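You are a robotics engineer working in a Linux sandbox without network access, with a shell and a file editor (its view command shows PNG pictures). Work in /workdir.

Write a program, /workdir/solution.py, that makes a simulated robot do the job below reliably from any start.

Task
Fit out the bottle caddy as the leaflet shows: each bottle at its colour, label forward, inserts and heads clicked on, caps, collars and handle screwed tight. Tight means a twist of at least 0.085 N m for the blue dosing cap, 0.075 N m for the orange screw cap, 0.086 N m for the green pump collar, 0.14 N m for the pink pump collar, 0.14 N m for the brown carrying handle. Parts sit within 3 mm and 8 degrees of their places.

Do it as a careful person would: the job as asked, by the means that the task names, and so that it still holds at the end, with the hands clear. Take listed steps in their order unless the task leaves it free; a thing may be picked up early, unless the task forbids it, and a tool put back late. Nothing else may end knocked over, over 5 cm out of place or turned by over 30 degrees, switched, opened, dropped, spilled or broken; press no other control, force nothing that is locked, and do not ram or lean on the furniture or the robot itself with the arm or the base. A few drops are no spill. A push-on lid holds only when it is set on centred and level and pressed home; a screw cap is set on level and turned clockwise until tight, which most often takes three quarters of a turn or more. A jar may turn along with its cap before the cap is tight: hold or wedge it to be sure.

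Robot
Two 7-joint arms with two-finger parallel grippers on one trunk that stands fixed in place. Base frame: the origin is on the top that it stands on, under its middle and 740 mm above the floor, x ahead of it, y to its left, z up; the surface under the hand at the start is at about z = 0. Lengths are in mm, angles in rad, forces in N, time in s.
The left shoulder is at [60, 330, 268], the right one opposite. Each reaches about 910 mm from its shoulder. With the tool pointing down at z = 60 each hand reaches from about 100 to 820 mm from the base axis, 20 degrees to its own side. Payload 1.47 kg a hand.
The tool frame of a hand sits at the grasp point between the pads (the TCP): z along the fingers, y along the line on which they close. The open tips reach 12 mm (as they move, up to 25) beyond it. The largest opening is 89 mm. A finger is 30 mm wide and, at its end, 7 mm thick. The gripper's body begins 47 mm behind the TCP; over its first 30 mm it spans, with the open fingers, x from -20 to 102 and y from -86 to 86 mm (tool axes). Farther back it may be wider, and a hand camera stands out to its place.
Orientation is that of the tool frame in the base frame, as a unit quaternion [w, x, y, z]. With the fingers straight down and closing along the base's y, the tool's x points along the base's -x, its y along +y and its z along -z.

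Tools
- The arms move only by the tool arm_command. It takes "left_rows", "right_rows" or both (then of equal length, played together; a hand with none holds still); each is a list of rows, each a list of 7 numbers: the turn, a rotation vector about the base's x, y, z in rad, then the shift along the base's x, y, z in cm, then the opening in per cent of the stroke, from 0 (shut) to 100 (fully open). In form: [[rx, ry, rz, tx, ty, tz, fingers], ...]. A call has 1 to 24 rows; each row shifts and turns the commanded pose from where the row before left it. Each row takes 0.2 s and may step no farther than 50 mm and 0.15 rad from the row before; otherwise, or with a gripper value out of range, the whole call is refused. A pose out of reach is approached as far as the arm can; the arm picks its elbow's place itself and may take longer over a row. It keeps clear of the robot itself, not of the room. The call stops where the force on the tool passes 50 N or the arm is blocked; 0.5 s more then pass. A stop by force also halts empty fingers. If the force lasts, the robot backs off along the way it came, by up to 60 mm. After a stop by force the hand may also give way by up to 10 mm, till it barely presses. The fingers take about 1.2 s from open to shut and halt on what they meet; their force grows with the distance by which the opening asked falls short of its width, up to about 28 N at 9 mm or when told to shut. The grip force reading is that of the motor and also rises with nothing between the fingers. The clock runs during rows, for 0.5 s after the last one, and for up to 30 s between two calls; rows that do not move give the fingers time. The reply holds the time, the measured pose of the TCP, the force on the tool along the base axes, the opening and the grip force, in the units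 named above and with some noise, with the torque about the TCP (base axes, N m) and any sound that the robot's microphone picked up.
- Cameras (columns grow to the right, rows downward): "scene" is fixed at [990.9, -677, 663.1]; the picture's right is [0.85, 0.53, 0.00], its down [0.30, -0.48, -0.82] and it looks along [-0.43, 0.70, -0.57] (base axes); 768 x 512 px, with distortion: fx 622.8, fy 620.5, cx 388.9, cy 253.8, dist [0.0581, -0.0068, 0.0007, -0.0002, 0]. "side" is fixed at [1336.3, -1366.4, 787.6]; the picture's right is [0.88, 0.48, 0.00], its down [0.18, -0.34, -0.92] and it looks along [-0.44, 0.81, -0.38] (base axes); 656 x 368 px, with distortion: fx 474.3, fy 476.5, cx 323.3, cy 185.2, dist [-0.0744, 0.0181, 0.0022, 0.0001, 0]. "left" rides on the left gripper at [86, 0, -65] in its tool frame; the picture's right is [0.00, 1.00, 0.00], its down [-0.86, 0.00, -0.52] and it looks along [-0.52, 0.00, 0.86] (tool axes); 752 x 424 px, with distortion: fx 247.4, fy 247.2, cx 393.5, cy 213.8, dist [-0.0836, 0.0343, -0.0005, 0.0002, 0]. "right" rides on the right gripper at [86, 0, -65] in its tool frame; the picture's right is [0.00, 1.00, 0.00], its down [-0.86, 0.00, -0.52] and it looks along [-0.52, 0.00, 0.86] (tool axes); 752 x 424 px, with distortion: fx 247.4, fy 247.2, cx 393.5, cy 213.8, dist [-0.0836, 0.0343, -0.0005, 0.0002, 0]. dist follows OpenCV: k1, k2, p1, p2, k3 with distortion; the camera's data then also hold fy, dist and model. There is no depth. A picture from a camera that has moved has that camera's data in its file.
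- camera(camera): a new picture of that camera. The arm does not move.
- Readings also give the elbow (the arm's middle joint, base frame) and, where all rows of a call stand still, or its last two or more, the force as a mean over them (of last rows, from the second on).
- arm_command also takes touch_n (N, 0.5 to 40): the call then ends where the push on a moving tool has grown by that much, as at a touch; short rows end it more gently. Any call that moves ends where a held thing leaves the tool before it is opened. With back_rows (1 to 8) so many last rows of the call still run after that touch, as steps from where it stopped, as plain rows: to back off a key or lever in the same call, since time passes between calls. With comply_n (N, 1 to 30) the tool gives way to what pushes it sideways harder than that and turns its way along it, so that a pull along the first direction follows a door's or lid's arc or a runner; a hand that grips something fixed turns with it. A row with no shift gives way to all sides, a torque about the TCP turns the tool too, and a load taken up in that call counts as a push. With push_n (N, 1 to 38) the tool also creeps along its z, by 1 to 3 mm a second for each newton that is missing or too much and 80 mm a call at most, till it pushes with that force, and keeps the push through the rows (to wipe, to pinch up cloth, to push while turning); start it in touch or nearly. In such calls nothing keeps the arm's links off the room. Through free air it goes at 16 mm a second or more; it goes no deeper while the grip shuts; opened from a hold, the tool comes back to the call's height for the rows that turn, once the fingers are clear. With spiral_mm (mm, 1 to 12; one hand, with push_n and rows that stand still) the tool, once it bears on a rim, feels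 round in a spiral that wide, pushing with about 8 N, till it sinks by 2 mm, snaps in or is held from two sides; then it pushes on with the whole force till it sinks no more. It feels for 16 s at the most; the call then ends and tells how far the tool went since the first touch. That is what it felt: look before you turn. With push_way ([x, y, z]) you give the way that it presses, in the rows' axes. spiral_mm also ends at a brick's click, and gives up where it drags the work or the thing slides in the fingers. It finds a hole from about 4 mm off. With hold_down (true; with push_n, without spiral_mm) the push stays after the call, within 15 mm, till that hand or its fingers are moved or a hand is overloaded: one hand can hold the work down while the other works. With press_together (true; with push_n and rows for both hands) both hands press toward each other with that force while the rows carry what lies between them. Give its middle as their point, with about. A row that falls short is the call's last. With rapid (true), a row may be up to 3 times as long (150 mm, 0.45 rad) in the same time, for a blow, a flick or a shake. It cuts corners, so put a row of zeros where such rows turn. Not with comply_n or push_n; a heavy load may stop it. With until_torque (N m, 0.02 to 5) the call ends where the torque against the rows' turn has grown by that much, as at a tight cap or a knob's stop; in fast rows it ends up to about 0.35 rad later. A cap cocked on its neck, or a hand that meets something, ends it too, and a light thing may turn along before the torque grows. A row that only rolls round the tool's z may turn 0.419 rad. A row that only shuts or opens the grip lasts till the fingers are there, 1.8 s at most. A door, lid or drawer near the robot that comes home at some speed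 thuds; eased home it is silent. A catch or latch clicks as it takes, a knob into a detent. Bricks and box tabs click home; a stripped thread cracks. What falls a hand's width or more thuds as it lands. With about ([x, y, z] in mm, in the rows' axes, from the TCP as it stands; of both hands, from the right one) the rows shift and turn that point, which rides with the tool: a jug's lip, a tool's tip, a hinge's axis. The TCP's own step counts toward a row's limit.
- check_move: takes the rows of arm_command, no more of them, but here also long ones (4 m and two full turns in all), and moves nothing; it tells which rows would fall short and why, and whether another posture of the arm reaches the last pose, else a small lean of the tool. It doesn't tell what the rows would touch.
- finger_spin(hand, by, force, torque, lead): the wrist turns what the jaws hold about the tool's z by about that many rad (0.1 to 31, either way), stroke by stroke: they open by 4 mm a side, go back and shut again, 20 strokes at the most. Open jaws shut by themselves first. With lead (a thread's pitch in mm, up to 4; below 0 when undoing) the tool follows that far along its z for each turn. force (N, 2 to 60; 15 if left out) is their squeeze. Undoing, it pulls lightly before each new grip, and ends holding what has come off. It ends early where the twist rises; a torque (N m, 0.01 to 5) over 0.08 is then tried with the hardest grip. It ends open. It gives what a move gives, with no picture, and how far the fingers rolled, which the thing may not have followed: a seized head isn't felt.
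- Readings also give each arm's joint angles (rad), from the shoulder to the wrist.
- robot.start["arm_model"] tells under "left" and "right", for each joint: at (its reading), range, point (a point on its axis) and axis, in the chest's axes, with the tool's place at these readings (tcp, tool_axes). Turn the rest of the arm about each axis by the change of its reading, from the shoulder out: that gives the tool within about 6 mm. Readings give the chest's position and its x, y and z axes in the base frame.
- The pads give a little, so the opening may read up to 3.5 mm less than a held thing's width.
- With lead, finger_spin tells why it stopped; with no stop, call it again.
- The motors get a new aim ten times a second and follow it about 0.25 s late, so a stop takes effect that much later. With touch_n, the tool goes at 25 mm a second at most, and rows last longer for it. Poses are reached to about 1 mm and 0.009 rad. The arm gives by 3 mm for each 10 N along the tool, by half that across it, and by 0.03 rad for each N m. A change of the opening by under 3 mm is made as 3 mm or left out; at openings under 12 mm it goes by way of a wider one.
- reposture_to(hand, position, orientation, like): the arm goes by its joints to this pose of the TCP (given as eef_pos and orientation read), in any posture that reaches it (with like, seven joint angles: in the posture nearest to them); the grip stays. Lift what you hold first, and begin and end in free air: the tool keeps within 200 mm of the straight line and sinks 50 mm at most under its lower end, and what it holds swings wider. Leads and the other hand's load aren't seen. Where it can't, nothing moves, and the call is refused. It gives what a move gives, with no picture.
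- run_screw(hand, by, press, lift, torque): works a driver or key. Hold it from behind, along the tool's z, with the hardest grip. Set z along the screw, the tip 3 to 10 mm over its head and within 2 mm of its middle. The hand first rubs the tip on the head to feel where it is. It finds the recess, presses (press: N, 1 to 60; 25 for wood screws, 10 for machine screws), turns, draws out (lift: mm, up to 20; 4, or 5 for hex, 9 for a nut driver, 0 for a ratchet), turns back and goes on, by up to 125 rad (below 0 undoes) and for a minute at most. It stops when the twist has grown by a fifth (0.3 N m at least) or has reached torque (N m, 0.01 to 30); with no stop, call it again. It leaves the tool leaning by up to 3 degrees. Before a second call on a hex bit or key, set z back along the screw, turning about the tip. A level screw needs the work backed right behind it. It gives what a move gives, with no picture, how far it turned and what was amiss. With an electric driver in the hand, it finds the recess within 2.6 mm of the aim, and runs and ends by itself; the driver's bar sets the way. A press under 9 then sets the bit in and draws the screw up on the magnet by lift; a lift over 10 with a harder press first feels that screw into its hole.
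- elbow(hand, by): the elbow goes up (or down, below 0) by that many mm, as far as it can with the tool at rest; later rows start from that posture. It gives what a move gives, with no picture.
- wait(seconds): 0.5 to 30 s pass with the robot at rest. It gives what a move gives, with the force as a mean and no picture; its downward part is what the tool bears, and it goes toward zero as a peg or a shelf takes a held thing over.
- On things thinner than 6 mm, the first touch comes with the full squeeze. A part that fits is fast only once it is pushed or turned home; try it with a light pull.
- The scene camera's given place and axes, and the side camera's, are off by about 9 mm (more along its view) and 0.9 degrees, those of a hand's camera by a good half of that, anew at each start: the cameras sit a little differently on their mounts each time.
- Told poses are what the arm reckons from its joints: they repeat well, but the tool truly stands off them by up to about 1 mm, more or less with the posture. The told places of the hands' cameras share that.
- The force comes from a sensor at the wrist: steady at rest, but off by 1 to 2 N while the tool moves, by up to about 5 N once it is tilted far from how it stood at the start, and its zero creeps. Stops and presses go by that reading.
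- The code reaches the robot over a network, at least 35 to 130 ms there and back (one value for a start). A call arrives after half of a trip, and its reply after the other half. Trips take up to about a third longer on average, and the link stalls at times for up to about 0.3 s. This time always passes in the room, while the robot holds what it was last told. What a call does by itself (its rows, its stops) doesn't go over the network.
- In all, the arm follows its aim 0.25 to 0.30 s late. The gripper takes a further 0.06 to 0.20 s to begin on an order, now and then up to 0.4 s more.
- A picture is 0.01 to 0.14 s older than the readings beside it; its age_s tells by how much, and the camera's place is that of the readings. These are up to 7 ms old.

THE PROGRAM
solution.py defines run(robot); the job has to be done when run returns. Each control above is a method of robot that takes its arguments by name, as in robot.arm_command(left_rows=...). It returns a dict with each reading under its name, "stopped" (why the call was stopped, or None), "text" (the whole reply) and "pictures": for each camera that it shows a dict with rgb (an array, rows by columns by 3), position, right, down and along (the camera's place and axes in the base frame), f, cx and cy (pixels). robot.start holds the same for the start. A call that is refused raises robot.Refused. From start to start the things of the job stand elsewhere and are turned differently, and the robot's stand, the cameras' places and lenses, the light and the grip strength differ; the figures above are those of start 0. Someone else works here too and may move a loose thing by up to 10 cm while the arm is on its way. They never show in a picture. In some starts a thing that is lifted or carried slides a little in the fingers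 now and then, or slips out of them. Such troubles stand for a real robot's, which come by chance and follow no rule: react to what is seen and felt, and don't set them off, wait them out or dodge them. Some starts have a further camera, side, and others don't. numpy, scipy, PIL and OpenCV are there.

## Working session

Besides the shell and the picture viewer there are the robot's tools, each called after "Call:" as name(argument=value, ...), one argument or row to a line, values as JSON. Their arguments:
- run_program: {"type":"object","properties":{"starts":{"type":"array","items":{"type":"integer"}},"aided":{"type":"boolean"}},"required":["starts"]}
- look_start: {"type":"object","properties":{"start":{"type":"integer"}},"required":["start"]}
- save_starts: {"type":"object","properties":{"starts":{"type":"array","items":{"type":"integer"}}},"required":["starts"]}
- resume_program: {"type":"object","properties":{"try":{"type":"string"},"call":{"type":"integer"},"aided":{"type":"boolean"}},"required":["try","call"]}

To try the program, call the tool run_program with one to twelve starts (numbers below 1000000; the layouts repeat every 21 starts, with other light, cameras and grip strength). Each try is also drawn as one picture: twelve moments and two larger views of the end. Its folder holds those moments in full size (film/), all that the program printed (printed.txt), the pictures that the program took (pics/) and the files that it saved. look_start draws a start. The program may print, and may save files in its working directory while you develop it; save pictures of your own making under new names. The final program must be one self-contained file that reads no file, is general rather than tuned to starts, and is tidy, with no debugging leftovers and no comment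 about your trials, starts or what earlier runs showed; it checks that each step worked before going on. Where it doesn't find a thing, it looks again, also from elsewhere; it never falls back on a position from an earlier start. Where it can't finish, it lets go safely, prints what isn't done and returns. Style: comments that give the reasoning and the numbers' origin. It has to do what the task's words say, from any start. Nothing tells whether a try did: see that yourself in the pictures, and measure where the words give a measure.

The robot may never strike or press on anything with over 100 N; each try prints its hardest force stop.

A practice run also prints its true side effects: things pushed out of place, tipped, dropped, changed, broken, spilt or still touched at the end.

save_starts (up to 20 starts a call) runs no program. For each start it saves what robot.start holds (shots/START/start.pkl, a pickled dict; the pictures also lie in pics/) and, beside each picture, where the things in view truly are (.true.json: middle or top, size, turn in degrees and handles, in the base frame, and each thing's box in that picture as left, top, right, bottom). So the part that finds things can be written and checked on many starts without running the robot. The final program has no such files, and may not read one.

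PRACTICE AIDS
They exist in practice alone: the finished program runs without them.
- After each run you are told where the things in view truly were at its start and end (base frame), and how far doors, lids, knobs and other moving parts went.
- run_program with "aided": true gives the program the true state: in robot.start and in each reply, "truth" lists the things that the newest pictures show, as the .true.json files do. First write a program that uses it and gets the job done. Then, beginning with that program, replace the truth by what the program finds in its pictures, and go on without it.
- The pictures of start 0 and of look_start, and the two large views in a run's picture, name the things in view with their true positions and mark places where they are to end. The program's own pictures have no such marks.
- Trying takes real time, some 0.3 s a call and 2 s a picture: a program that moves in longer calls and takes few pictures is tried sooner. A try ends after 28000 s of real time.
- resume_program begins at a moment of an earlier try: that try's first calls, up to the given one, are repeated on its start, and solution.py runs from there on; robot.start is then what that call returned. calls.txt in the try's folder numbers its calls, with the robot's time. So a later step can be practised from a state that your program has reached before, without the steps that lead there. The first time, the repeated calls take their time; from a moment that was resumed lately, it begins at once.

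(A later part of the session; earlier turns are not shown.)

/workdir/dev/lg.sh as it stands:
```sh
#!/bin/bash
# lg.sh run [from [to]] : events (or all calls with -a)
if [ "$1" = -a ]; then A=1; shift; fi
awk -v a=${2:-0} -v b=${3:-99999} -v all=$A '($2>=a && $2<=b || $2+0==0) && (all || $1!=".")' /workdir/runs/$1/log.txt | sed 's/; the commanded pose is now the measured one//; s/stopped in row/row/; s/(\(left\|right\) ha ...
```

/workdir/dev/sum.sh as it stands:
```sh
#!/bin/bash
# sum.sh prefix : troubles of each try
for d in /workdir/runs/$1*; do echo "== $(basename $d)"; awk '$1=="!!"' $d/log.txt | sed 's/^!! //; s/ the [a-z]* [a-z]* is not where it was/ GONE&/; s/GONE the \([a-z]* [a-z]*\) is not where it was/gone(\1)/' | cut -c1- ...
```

Call:
run_program(
  starts=[0,3,4,5,7,8,12,13],
  aided=true,
)

```text
start 0: the program ran to its end; ended at 1898 s after 1286 calls; force stops 0; side effects: none; picture: runs/030_start0/film.png
truly, at the start (base frame, mm): wooden bottle caddy middle [394.0, 64.0, 33.0], turned -107.0 degrees; blue bottle middle [405.0, -387.0, 22.0], turned -154.0 degrees; green bottle middle [501.0, -172.0, 58.0], turned -108.0 degrees; orange bottle middle [432.0, -241.0, 58.0], turned -4.0 degrees; pink bottle middle [364.0, -144.0, 58.0], turned -5.0 degrees; thin spray pump middle [399.0, 274.0, 71.0], turned 90.0 degrees; thick foam pump middle [558.0, 369.0, 20.0], turned 0.0 degrees; pale blue pour spout middle [657.0, -285.0, 15.0], turned 119.0 degrees; blue dosing cap middle [562.0, -275.0, 24.0], turned 7.0 degrees; pale orange dropper plug middle [529.0, 18.0, 17.0], turned -119.0 degrees; orange screw cap middle [538.0, -69.0, 22.0], turned -130.0 degrees; green pump collar middle [611.0, 193.0, 17.0],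 turned 92.0 degrees; green spray head middle [634.0, 336.0, 17.0], turned -105.0 degrees; pink pump collar middle [504.0, 273.0, 17.0], turned 90.0 degrees; pink foam head middle [476.0, 373.0, 17.0], turned -59.0 degrees; brown carrying handle middle [643.0, 102.0, 17.0], turned 53.0 degrees
truly, at the end (base frame, mm): wooden bottle caddy middle [394.0, 63.0, 33.0], turned -107.0 degrees; blue bottle middle [429.0, 178.0, 66.0], turned -108.0 degrees; green bottle middle [409.0, 111.0, 66.0], turned -106.0 degrees; orange bottle middle [380.0, 15.0, 66.0], turned -106.0 degrees; pink bottle middle [359.0, -52.0, 66.0], turned -104.0 degrees; thin spray pump middle [410.0, 111.0, 83.0], turned 66.0 degrees; thick foam pump middle [360.0, -52.0, 83.0], turned 126.0 degrees; pale blue pour spout middle [429.0, 178.0, 119.0], turned -108.0 degrees; blue dosing cap middle [429.0, 178.0, 119.0], turned 68.0 degrees; pale orange dropper plug middle [380.0, 15.0, 117.0], turned -135.0 degrees; orange screw cap middle [380.0, 15.0, 117.0], turned -121.0 degrees; green pump collar middle [409.0, 111.0, 112.0], turned 118.0 degrees; green spray head middle [408.0, 111.0, 139.0], turned -107.0 degrees; pink pump collar middle [359.0, -52.0, 112.0], turned 50.0 degrees; pink foam head middle [354.0, -50.0, 139.0], turned -106.0 degrees; brown carrying handle middle [394.0, 63.0, 122.0], turned -145.0 degrees
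('The caddy is fitted out.',) cpu 127 239MB

start 3: the program ran to its end; ended at 2119 s after 1474 calls; force stops 0; side effects: none; picture: runs/030_start3/film.png
truly, at the start (base frame, mm): wooden bottle caddy middle [420.0, 21.0, 33.0], turned 90.0 degrees; blue bottle middle [268.0, -289.0, 22.0], turned -39.0 degrees; green bottle middle [526.0, -209.0, 58.0], turned 26.0 degrees; orange bottle middle [521.0, -303.0, 58.0], turned -95.0 degrees; pink bottle middle [400.0, -210.0, 58.0], turned 135.0 degrees; thin spray pump middle [396.0, 236.0, 71.0], turned 90.0 degrees; thick foam pump middle [392.0, 360.0, 21.0], turned 92.0 degrees; pale blue pour spout middle [651.0, -346.0, 15.0], turned 124.0 degrees; blue dosing cap middle [596.0, -227.0, 24.0], turned -5.0 degrees; pale orange dropper plug middle [529.0, -20.0, 17.0], turned -65.0 degrees; orange screw cap middle [584.0, -122.0, 22.0], turned 90.0 degrees; green pump collar middle [619.0, 230.0, 17.0], turned 127.0 degrees; green spray head middle [554.0, 303.0, 17.0], turned -99.0 degrees; pink pump collar middle [525.0, 229.0, 17.0], turned -59.0 degrees; pink foam head middle [532.0, 377.0, 17.0], turned -88.0 degrees; brown carrying handle middle [606.0, 75.0, 18.0], turned -119.0 degrees
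truly, at the end (base frame, mm): wooden bottle caddy middle [421.0, 22.0, 33.0], turned 89.0 degrees; blue bottle middle [419.0, -97.0, 66.0], turned 88.0 degrees; green bottle middle [313.0, -38.0, 27.0], turned -1.0 degrees; orange bottle middle [422.0, 72.0, 66.0], turned 88.0 degrees; pink bottle middle [423.0, 142.0, 66.0], turned 89.0 degrees; thin spray pump middle [313.0, -55.0, 27.0], turned 179.0 degrees; thick foam pump middle [422.0, 142.0, 83.0], turned -89.0 degrees; pale blue pour spout middle [419.0, -97.0, 119.0], turned 108.0 degrees; blue dosing cap middle [419.0, -97.0, 119.0], turned 12.0 degrees; pale orange dropper plug middle [422.0, 72.0, 117.0], turned -51.0 degrees; orange screw cap middle [422.0, 72.0, 117.0], turned 122.0 degrees; green pump collar middle [312.0, -84.0, 27.0], turned -1.0 degrees; green spray head middle [504.0, -318.0, 17.0], turned 63.0 degrees; pink pump collar middle [423.0, 142.0, 112.0], turned -80.0 degrees; pink foam head middle [428.0, 142.0, 139.0], turned 89.0 degrees; brown carrying handle middle [421.0, 22.0, 122.0], turned -138.0 degrees
('Not done: green head.',) cpu 145 297MB

start 4: the program ran to its end; ended at 2537 s after 1733 calls; force stops 0; side effects: none; picture: runs/030_start4/film.png
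truly, at the start (base frame, mm): wooden bottle caddy middle [394.0, 45.0, 33.0], turned 73.0 degrees; blue bottle middle [417.0, -419.0, 22.0], turned -163.0 degrees; green bottle middle [526.0, -182.0, 58.0], turned 16.0 degrees; orange bottle middle [465.0, -282.0, 58.0], turned -177.0 degrees; pink bottle middle [365.0, -184.0, 58.0], turned 170.0 degrees; thin spray pump middle [400.0, 245.0, 71.0], turned 90.0 degrees; thick foam pump middle [604.0, 401.0, 21.0], turned 2.0 degrees; pale blue pour spout middle [644.0, 65.0, 19.0], turned 138.0 degrees; blue dosing cap middle [596.0, -341.0, 24.0], turned 33.0 degrees; pale orange dropper plug middle [555.0, 77.0, 17.0], turned 37.0 degrees; orange screw cap middle [590.0, -112.0, 22.0], turned 90.0 degrees; green pump collar middle [577.0, 207.0, 17.0], turned -33.0 degrees; green spray head middle [554.0, 345.0, 17.0], turned 91.0 degrees; pink pump collar middle [513.0, 236.0, 17.0], turned 114.0 degrees; pink foam head middle [480.0, 302.0, 17.0], turned 42.0 degrees; brown carrying handle middle [575.0, 125.0, 84.0], turned 90.0 degrees
truly, at the end (base frame, mm): wooden bottle caddy middle [395.0, 46.0, 33.0], turned 73.0 degrees; blue bottle middle [361.0, -69.0, 66.0], turned 73.0 degrees; green bottle middle [381.0, -3.0, 66.0], turned 73.0 degrees; orange bottle middle [410.0, 94.0, 66.0], turned 73.0 degrees; pink bottle middle [430.0, 160.0, 66.0], turned 73.0 degrees; thin spray pump middle [380.0, -2.0, 84.0], turned 47.0 degrees; thick foam pump middle [431.0, 160.0, 83.0], turned 7.0 degrees; pale blue pour spout middle [644.0, 65.0, 19.0], turned 138.0 degrees; blue dosing cap middle [596.0, -341.0, 24.0], turned 33.0 degrees; pale orange dropper plug middle [410.0, 94.0, 117.0], turned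 -163.0 degrees; orange screw cap middle [410.0, 94.0, 117.0], turned 117.0 degrees; green pump collar middle [381.0, -3.0, 112.0], turned 17.0 degrees; green spray head middle [551.0, 230.0, 17.0], turned 75.0 degrees; pink pump collar middle [430.0, 160.0, 112.0], turned 93.0 degrees; pink foam head middle [436.0, 159.0, 139.0], turned 74.0 degrees; brown carrying handle middle [395.0, 46.0, 122.0], turned 61.0 degrees
('Not done: blue cap, green head, blue insert.',) cpu 134 312MB

start 5: the program ran to its end; ended at 1819 s after 1289 calls; force stops 0; side effects: none; picture: runs/030_start5/film.png
truly, at the start (base frame, mm): wooden bottle caddy middle [425.0, -70.0, 33.0], turned 90.0 degrees; blue bottle middle [382.0, -395.0, 58.0], turned -59.0 degrees; green bottle middle [559.0, -273.0, 58.0], turned 6.0 degrees; orange bottle middle [484.0, -360.0, 58.0], turned 138.0 degrees; pink bottle middle [378.0, -304.0, 58.0], turned -148.0 degrees; thin spray pump middle [400.0, 145.0, 71.0], turned 90.0 degrees; thick foam pump middle [575.0, 312.0, 20.0], turned -26.0 degrees; pale blue pour spout middle [635.0, -314.0, 19.0], turned 113.0 degrees; blue dosing cap middle [578.0, -444.0, 24.0], turned -100.0 degrees; pale orange dropper plug middle [515.0, -169.0, 17.0], turned 129.0 degrees; orange screw cap middle [590.0, -212.0, 22.0], turned 90.0 degrees; green pump collar middle [657.0, 78.0, 15.0], turned 171.0 degrees; green spray head middle [612.0, 241.0, 17.0], turned -103.0 degrees; pink pump collar middle [512.0, 103.0, 17.0], turned -161.0 degrees; pink foam head middle [477.0, 215.0, 17.0], turned 105.0 degrees; brown carrying handle middle [612.0, 7.0, 22.0], turned -14.0 degrees
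truly, at the end (base frame, mm): wooden bottle caddy middle [425.0, -70.0, 33.0], turned 90.0 degrees; blue bottle middle [425.0, -190.0, 66.0], turned 92.0 degrees; green bottle middle [425.0, -120.0, 66.0], turned 92.0 degrees; orange bottle middle [425.0, -20.0, 66.0], turned 91.0 degrees; pink bottle middle [426.0, 49.0, 66.0], turned 90.0 degrees; thin spray pump middle [425.0, -120.0, 84.0], turned 65.0 degrees; thick foam pump middle [426.0, 49.0, 83.0], turned -32.0 degrees; pale blue pour spout middle [425.0, -190.0, 119.0], turned 128.0 degrees; blue dosing cap middle [425.0, -190.0, 119.0], turned -61.0 degrees; pale orange dropper plug middle [425.0, -20.0, 117.0], turned 162.0 degrees; orange screw cap middle [425.0, -20.0, 117.0], turned 122.0 degrees; green pump collar middle [425.0, -120.0, 112.0], turned 102.0 degrees; green spray head middle [426.0, -120.0, 139.0], turned 93.0 degrees; pink pump collar middle [426.0, 49.0, 112.0], turned 177.0 degrees; pink foam head middle [432.0, 49.0, 139.0], turned 89.0 degrees; brown carrying handle middle [425.0, -70.0, 122.0], turned -156.0 degrees
('Not done: green head.',) cpu 124 339MB

start 7: the program ran to its end; ended at 1461 s after 1051 calls; force stops 0; side effects: caddy cleaner head is still touched; picture: runs/030_start7/film.png
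truly, at the start (base frame, mm): wooden bottle caddy middle [425.0, -70.0, 33.0], turned 90.0 degrees; blue bottle middle [363.0, -363.0, 58.0], turned -2.0 degrees; green bottle middle [500.0, -285.0, 58.0], turned 90.0 degrees; orange bottle middle [456.0, -435.0, 58.0], turned -62.0 degrees; pink bottle middle [410.0, -288.0, 58.0], turned -2.0 degrees; thin spray pump middle [400.0, 145.0, 71.0], turned 90.0 degrees; thick foam pump middle [617.0, 288.0, 21.0], turned -83.0 degrees; pale blue pour spout middle [661.0, -422.0, 14.0], turned 33.0 degrees; blue dosing cap middle [599.0, -386.0, 24.0], turned -75.0 degrees; pale orange dropper plug middle [493.0, -15.0, 17.0], turned 159.0 degrees; orange screw cap middle [539.0, -218.0, 22.0], turned -98.0 degrees; green pump collar middle [604.0, 104.0, 17.0], turned 99.0 degrees; green spray head middle [570.0, 347.0, 7.0], turned -96.0 degrees; pink pump collar middle [512.0, 104.0, 17.0], turned 54.0 degrees; pink foam head middle [527.0, 182.0, 17.0], turned 102.0 degrees; brown carrying handle middle [638.0, 12.0, 19.0], turned 82.0 degrees
truly, at the end (base frame, mm): wooden bottle caddy middle [425.0, -70.0, 33.0], turned 90.0 degrees; blue bottle middle [425.0, -190.0, 66.0], turned 91.0 degrees; green bottle middle [425.0, -120.0, 66.0], turned 91.0 degrees; orange bottle middle [426.0, -20.0, 66.0], turned 90.0 degrees; pink bottle middle [426.0, 49.0, 66.0], turned 90.0 degrees; thin spray pump middle [425.0, -120.0, 83.0], turned 9.0 degrees; thick foam pump middle [426.0, 49.0, 83.0], turned 2.0 degrees; pale blue pour spout middle [425.0, -190.0, 119.0], turned 111.0 degrees; blue dosing cap middle [425.0, -190.0, 119.0], turned -51.0 degrees; pale orange dropper plug middle [426.0, -20.0, 117.0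], turned 145.0 degrees; orange screw cap middle [426.0, -20.0, 117.0], turned -69.0 degrees; green pump collar middle [425.0, -120.0, 112.0], turned 135.0 degrees; green spray head middle [406.0, 450.0, 255.0], turned -119.0 degrees; pink pump collar middle [426.0, 49.0, 112.0], turned 45.0 degrees; pink foam head middle [432.0, 49.0, 139.0], turned 89.0 degrees; brown carrying handle middle [638.0, 12.0, 19.0], turned 93.0 degrees
('Not done: brown handle, green head.',) cpu 112 294MB

start 8: the program ran to its end; ended at 1630 s after 1093 calls; force stops 0; side effects: none; picture: runs/030_start8/film.png
truly, at the start (base frame, mm): wooden bottle caddy middle [382.0, 44.0, 33.0], turned -98.0 degrees; blue bottle middle [332.0, -314.0, 58.0], turned 137.0 degrees; green bottle middle [523.0, -152.0, 58.0], turned -91.0 degrees; orange bottle middle [500.0, -221.0, 58.0], turned -156.0 degrees; pink bottle middle [377.0, -195.0, 58.0], turned 143.0 degrees; thin spray pump middle [400.0, 245.0, 71.0], turned 90.0 degrees; thick foam pump middle [621.0, 362.0, 20.0], turned -165.0 degrees; pale blue pour spout middle [622.0, -311.0, 19.0], turned 84.0 degrees; blue dosing cap middle [562.0, -355.0, 24.0], turned -43.0 degrees; pale orange dropper plug middle [498.0, -102.0, 17.0], turned 112.0 degrees; orange screw cap middle [590.0, -112.0, 22.0], turned 90.0 degrees; green pump collar middle [543.0, 168.0, 17.0], turned -142.0 degrees; green spray head middle [562.0, 319.0, 17.0], turned -179.0 degrees; pink pump collar middle [482.0, 247.0, 17.0], turned -151.0 degrees; pink foam head middle [463.0, 343.0, 17.0], turned -157.0 degrees; brown carrying handle middle [623.0, 88.0, 18.0], turned 103.0 degrees
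truly, at the end (base frame, mm): wooden bottle caddy middle [382.0, 45.0, 33.0], turned -98.0 degrees; blue bottle middle [399.0, 163.0, 66.0], turned -98.0 degrees; green bottle middle [389.0, 94.0, 66.0], turned -98.0 degrees; orange bottle middle [375.0, -5.0, 66.0], turned -97.0 degrees; pink bottle middle [365.0, -74.0, 66.0], turned -98.0 degrees; thin spray pump middle [389.0, 94.0, 83.0], turned 21.0 degrees; thick foam pump middle [365.0, -75.0, 83.0], turned 166.0 degrees; pale blue pour spout middle [399.0, 163.0, 119.0], turned 136.0 degrees; blue dosing cap middle [399.0, 163.0, 119.0], turned 17.0 degrees; orange screw cap middle [375.0, -5.0, 117.0], turned 126.0 degrees; green pump collar middle [389.0, 94.0, 112.0], turned -112.0 degrees; green spray head middle [388.0, 94.0, 139.0], turned -98.0 degrees; pink pump collar middle [365.0, -74.0, 112.0], turned 164.0 degrees; pink foam head middle [359.0, -73.0, 139.0], turned -100.0 degrees; brown carrying handle middle [382.0, 45.0, 122.0], turned 72.0 degrees; teal t-shirt middle [289.0, -543.0, 32.0], its own corners (two of the hem, then the upper outer ends) [[285.0, -464.0, 1.0], [293.0, -536.0, 1.0], [191.0, -592.0, 1.0], [366.0, -488.0, 1.0]], the middle of its top edge [266.0, -627.0, 5.0], 20% lying open
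('The caddy is fitted out.',) cpu 112 270MB

start 12: the program ran to its end; ended at 2203 s after 1537 calls; force stops 0; side effects: none; picture: runs/030_start12/film.png
truly, at the start (base frame, mm): wooden bottle caddy middle [421.0, -63.0, 33.0], turned 92.0 degrees; blue bottle middle [490.0, -437.0, 58.0], turned 135.0 degrees; green bottle middle [502.0, -276.0, 58.0], turned 92.0 degrees; orange bottle middle [504.0, -361.0, 58.0], turned 92.0 degrees; pink bottle middle [402.0, -262.0, 58.0], turned 60.0 degrees; thin spray pump middle [390.0, 151.0, 71.0], turned 92.0 degrees; thick foam pump middle [472.0, 225.0, 20.0], turned 87.0 degrees; pale blue pour spout middle [660.0, 4.0, 15.0], turned -105.0 degrees; blue dosing cap middle [594.0, -345.0, 24.0], turned 92.0 degrees; pale orange dropper plug middle [516.0, -35.0, 17.0], turned 11.0 degrees; orange screw cap middle [537.0, -138.0, 22.0], turned -154.0 degrees; green pump collar middle [554.0, 138.0, 17.0], turned 155.0 degrees; green spray head middle [635.0, 283.0, 17.0], turned 54.0 degrees; pink pump collar middle [495.0, 154.0, 17.0], turned 92.0 degrees; pink foam head middle [466.0, 348.0, 12.0], turned -175.0 degrees; brown carrying handle middle [522.0, 15.0, 22.0], turned -156.0 degrees
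truly, at the end (base frame, mm): wooden bottle caddy middle [421.0, -64.0, 33.0], turned 91.0 degrees; blue bottle middle [424.0, -183.0, 66.0], turned 91.0 degrees; green bottle middle [423.0, -114.0, 66.0], turned 92.0 degrees; orange bottle middle [419.0, -15.0, 66.0], turned 93.0 degrees; pink bottle middle [418.0, 56.0, 66.0], turned 92.0 degrees; thin spray pump middle [422.0, -114.0, 84.0], turned 66.0 degrees; thick foam pump middle [418.0, 56.0, 83.0], turned -17.0 degrees; pale blue pour spout middle [424.0, -183.0, 119.0], turned -118.0 degrees; blue dosing cap middle [424.0, -183.0, 119.0], turned 115.0 degrees; pale orange dropper plug middle [419.0, -15.0, 117.0], turned 27.0 degrees; orange screw cap middle [419.0, -15.0, 117.0], turned -117.0 degrees; green pump collar middle [423.0, -114.0, 112.0], turned 179.0 degrees; green spray head middle [360.0, -103.0, 15.0], turned -166.0 degrees; pink pump collar middle [418.0, 56.0, 112.0], turned 69.0 degrees; pink foam head middle [466.0, 348.0, 12.0], turned -175.0 degrees; brown carrying handle middle [421.0, -64.0, 122.0], turned -8.0 degrees
('Not done: pink head, green head.',) cpu 153 223MB

start 13: the program ran to its end; ended at 1849 s after 1248 calls; force stops 0; side effects: none; picture: runs/030_start13/film.png
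truly, at the start (base frame, mm): wooden bottle caddy middle [425.0, 30.0, 33.0], turned 90.0 degrees; blue bottle middle [405.0, -315.0, 58.0], turned 105.0 degrees; green bottle middle [467.0, -175.0, 58.0], turned -65.0 degrees; orange bottle middle [555.0, -419.0, 22.0], turned -149.0 degrees; pink bottle middle [384.0, -186.0, 58.0], turned -41.0 degrees; thin spray pump middle [400.0, 245.0, 71.0], turned 90.0 degrees; thick foam pump middle [628.0, 387.0, 22.0], turned 116.0 degrees; pale blue pour spout middle [662.0, -58.0, 14.0], turned -44.0 degrees; blue dosing cap middle [600.0, -272.0, 24.0], turned 78.0 degrees; pale orange dropper plug middle [546.0, 66.0, 17.0], turned 83.0 degrees; orange screw cap middle [575.0, -120.0, 22.0], turned -112.0 degrees; green pump collar middle [571.0, 225.0, 17.0], turned 23.0 degrees; green spray head middle [549.0, 390.0, 17.0], turned -107.0 degrees; pink pump collar middle [464.0, 268.0, 17.0], turned 5.0 degrees; pink foam head middle [528.0, 296.0, 17.0], turned -111.0 degrees; brown carrying handle middle [616.0, 105.0, 18.0], turned -76.0 degrees
truly, at the end (base frame, mm): wooden bottle caddy middle [425.0, 30.0, 33.0], turned 90.0 degrees; blue bottle middle [424.0, -91.0, 66.0], turned 91.0 degrees; green bottle middle [425.0, -20.0, 66.0], turned 90.0 degrees; orange bottle middle [425.0, 79.0, 66.0], turned 91.0 degrees; pink bottle middle [426.0, 150.0, 66.0], turned 91.0 degrees; thin spray pump middle [424.0, -20.0, 84.0], turned 82.0 degrees; thick foam pump middle [628.0, 387.0, 22.0], turned 116.0 degrees; pale blue pour spout middle [424.0, -91.0, 119.0], turned -83.0 degrees; blue dosing cap middle [424.0, -91.0, 119.0], turned 115.0 degrees; pale orange dropper plug middle [425.0, 79.0, 117.0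], turned 142.0 degrees; orange screw cap middle [425.0, 79.0, 117.0], turned -88.0 degrees; green pump collar middle [425.0, -20.0, 112.0], turned 42.0 degrees; green spray head middle [426.0, -20.0, 139.0], turned 88.0 degrees; pink pump collar middle [464.0, 268.0, 17.0], turned 5.0 degrees; pink foam head middle [529.0, 296.0, 17.0], turned -111.0 degrees; brown carrying handle middle [425.0, 30.0, 122.0], turned 174.0 degrees
('Not done: pink collar, pink pump, pink head.',) cpu 164 356MB
```

```bash
cd /workdir/dev; ./sum.sh 030
```

```text
== 030_start0
957 1363s green head: reposture_to was refused: it found no way there; nothing moved
959 1366s green head: reposture_to was refused: it found no way there; nothing moved
1286 1898s The caddy is fitted out.
== 030_start12
842 1189s pink head: the left hand has met something on its way
887 1243s pink head: the left hand has met something on its way
932 1298s pink head: the left hand has met something on its way
932 1298s GIVEUP the pink head could not be fitted
1041 1445s green head: the green head did not click
1162 1602s green head: gone(green head)
1315 1809s green head: the green head did not click
1315 1809s GIVEUP the green head could not be fitted
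1346 1854s brown handle: the fingers closed to 16 mm on the brown handle
1537 2203s Not done: pink head, green head.
== 030_start13
745 1029s pink pump: no way was found to grip the pink pump
775 1073s pink pump: no way was found to grip the pink pump
805 1114s pink pump: no way was found to grip the pink pump
805 1114s GIVEUP the pink pump could not be fitted
1248 1849s Not done: pink collar, pink pump, pink head.
== 030_start3
657 918s green pump: gone(pink pump)
1153 1610s green head: the green head did not click
1197 1666s green head: the right arm fell short of its aim
1257 1740s green head: the green bottle is not seen in its place
1257 1740s GIVEUP the green head could not be fitted
1474 2119s Not done: green head.
== 030_start4
315 429s blue insert: gone(pink collar)
330 454s blue insert: gone(pink collar)
347 480s blue insert: gone(pink collar)
347 480s GIVEUP the blue insert could not be fitted
535 728s green pump: the left hand has met something on its way
1101 1542s green head: the green head does not enter its seat
1332 1891s green head: the green head does not enter its seat
1608 2277s green head: the green head does not enter its seat
1608 2277s GIVEUP the green head could not be fitted
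1733 2537s Not done: blue cap, green head, blue insert.
== 030_start5
346 458s orange insert: gone(orange insert)
1004 1362s green head: the green head is not home
1062 1434s green head: the green head is not home
1119 1499s green head: the green head is not home
1119 1499s GIVEUP the green head could not be fitted
1289 1819s Not done: green head.
== 030_start7
650 892s pink pump: the pink pump is not seen in the fingers
969 1358s green head: the green head is not seen in the fingers
983 1374s green head: the green head cannot be brought to its seat as it is held
1042 1452s green head: the green head is not seen in the fingers
1042 1452s GIVEUP the green head could not be fitted
1045 1454s Giving up: the green head is not seen in the fingers.
1048 1456s the green head is not seen in the fingers
1051 1461s Not done: brown handle, green head.
== 030_start8
1093 1630s The caddy is fitted out.
```

```bash
cd /workdir/dev; g(){ ./lg.sh -a 030_start$1 $2 $3 | grep -v "refit_caddy True\|refit_bottle\|^> " | grep -v "^\." | cut -c1-140; ./lg.sh -a 030_start$1 $2 $3 | grep "touch_n': 2\|push" | sed 's/ j1.*j7 [-0-9.]*//; s/row.*//' | cut -c1-110 | head -${4:-12}; }; for s in 3 4 5 12; do grep "^## .*green head" ../runs/030_start$s/log.txt; done; g 5 $(grep "^## .*green head" ../runs/030_start5/log.txt | cut -d' ' -f2) 1062
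```

```text
## 986 1380s green head cpu 115
## 852 1180s green head cpu 107
## 918 1253s green head cpu 102
## 932 1298s green head cpu 104
< 918 1253s refit pink head 0.65 nv3 [425.7 47.9 129.2] t2.0 y-0.8 err[0.4 -0.2 -0.9] t2/1 y89/89
< 918 1253s look_over left pink head 0.8 -0.8 lean 2.0 turn -0.7 err[0.4 -0.2 -0.9] t2/1 y89/89
## 918 1253s green head cpu 102
< 932 1273s search green head board 0.69 [613.0 240.1 7.0] t1.1 y170.6 err[-0.3 -0.5 -1.3] t1/0 y-99/-103
< 932 1273s best_plan green head left lean 1>0 width 16 open 30 cpu 105
< 941 1286s refit green head 0.82 nv2 [612.8 240.2 6.7] t0.0 y168.0 err[-0.7 -0.4 -1.6] t0/0 y-102/-103
< 946 1290s refit green head 0.75 nv3 [612.8 240.4 6.5] t0.0 y168.6 err[-0.7 -0.3 -1.8] t0/0 y-101/-103
< 949 1292s follow_load left 0.26>0.31 d[-0.1 -0.0 0.5] r[-0.0 -2.0 0.1] err[-0.6 -0.5 -1.7] t0/0 y-102/-102
< 956 1301s follow_load left 0.70>0.70 d[0.0 -0.0 -0.1] r[0.0 0.1 0.0] err[0.4 -0.2 -1.9] t0/0 y90/89
< 961 1305s follow_load left 0.64>0.65 d[0.1 0.1 0.2] r[-0.1 0.8 0.0] err[-0.2 -0.3 -1.7] t0/0 y90/89
< 987 1342s refit green head 0.76 nv3 [425.4 -122.0 132.9] t2.0 y0.0 err[0.7 -0.9 -0.3] t2/1 y90/89
< 987 1342s look_over left green head 1.1 2.9 lean 2.0 turn 0.1 err[0.7 -0.9 -0.3] t2/1 y90/89
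< 1004 1362s refit green head 0.63 nv3 [424.4 -121.6 128.7] t1.2 y116.2 err[-2.0 0.8 -1.6] t1/1 y-154/89
< 1004 1362s look_over left green head 0.8 -1.3 lean 1.2 turn 116.2 err[-2.0 0.8 -1.6] t1/1 y-154/89
!! 1004 1362s green head: the green head is not home
< 1029 1400s search green head board 0.75 [424.9 -119.5 128.9] t3.5 y2.1 err[0.0 1.3 -1.4] t4/1 y92/89
< 1029 1400s best_plan green head right lean 4>0 width 16 open 30 cpu 111
< 1038 1411s refit green head 0.78 nv2 [424.4 -119.7 128.5] t0.0 y-2.6 err[-0.1 1.2 -1.8] t0/1 y87/89
< 1043 1415s refit green head 0.76 nv3 [424.3 -119.8 128.2] t0.0 y-3.3 err[-0.2 1.2 -2.1] t0/1 y87/89
< 1046 1418s follow_load right 0.56>0.58 d[0.0 0.0 0.2] r[-0.0 0.1 0.2] err[-1.1 0.9 -2.1] t0/1 y88/89
< 1062 1434s refit green head 0.56 nv3 [423.4 -119.6 128.6] t4.3 y129.0 err[-2.9 2.6 -1.6] t4/0 y-141/91
< 1062 1434s look_over right green head 0.3 -1.4 lean 4.3 turn 128.9 err[-2.9 2.6 -1.6] t4/0 y-141/91
!! 1062 1434s green head: the green head is not home
. 965 1312s l arm 21 {'touch_n': 2} [425.8 -118.2 165.0] F [-0.3 0.0 0.8] Tz0.000 o16.0 
. 971 1322s l arm 21 {'touch_n': 2} [426.4 -121.2 163.7] F [-0.2 -0.1 0.9] Tz0.000 o16.0 
. 973 1325s l arm 8 {'push_n': 15, 'comply_n': 2} [426.2 -121.7 159.4] F [-2.0 1.9 12.2] Tz0.000 o16.0 
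. 974 1327s l arm 8 {'push_n': 1, 'comply_n': 2} [424.8 -119.7 159.9] F [-0.2 -0.3 0.4] Tz-0.010 o16.0 
. 991 1349s l arm 13 {'touch_n': 2} [424.5 -121.1 175.5] F [-0.6 -0.3 0.8] Tz0.000 o0.0 
. 992 1351s l arm 8 {'push_n': 20, 'comply_n': 2} [424.6 -122.3 171.6] F [-3.3 2.4 18.8] Tz0.020 o0.0 heard: s
. 993 1353s l arm 8 {'push_n': 1, 'comply_n': 2} [422.2 -118.6 172.8] F [0.0 -0.3 1.3] Tz0.000 o0.0 
. 1048 1421s r arm 8 {'push_n': 15, 'comply_n': 2} [425.7 -120.4 156.7] F [-1.7 -2.8 14.4] Tz-0.020 o16.0 
. 1049 1423s r arm 8 {'push_n': 1, 'comply_n': 2} [422.9 -122.2 157.2] F [0.9 0.0 0.6] Tz-0.030 o16.0 
```

```bash
cd /workdir; ls; wc -l dev/src/*.py
```

```text
dev
pics
runs
shots
solution.py
start0
view
   128 dev/src/00_geometry.py
   198 dev/src/10_shapes.py
   193 dev/src/20_vision.py
    94 dev/src/22_search.py
    82 dev/src/24_calibrate.py
   104 dev/src/26_parts.py
   379 dev/src/30_arm.py
   233 dev/src/40_world.py
   179 dev/src/45_plan.py
   284 dev/src/50_skills.py
   192 dev/src/60_task.py
  2066 total
```

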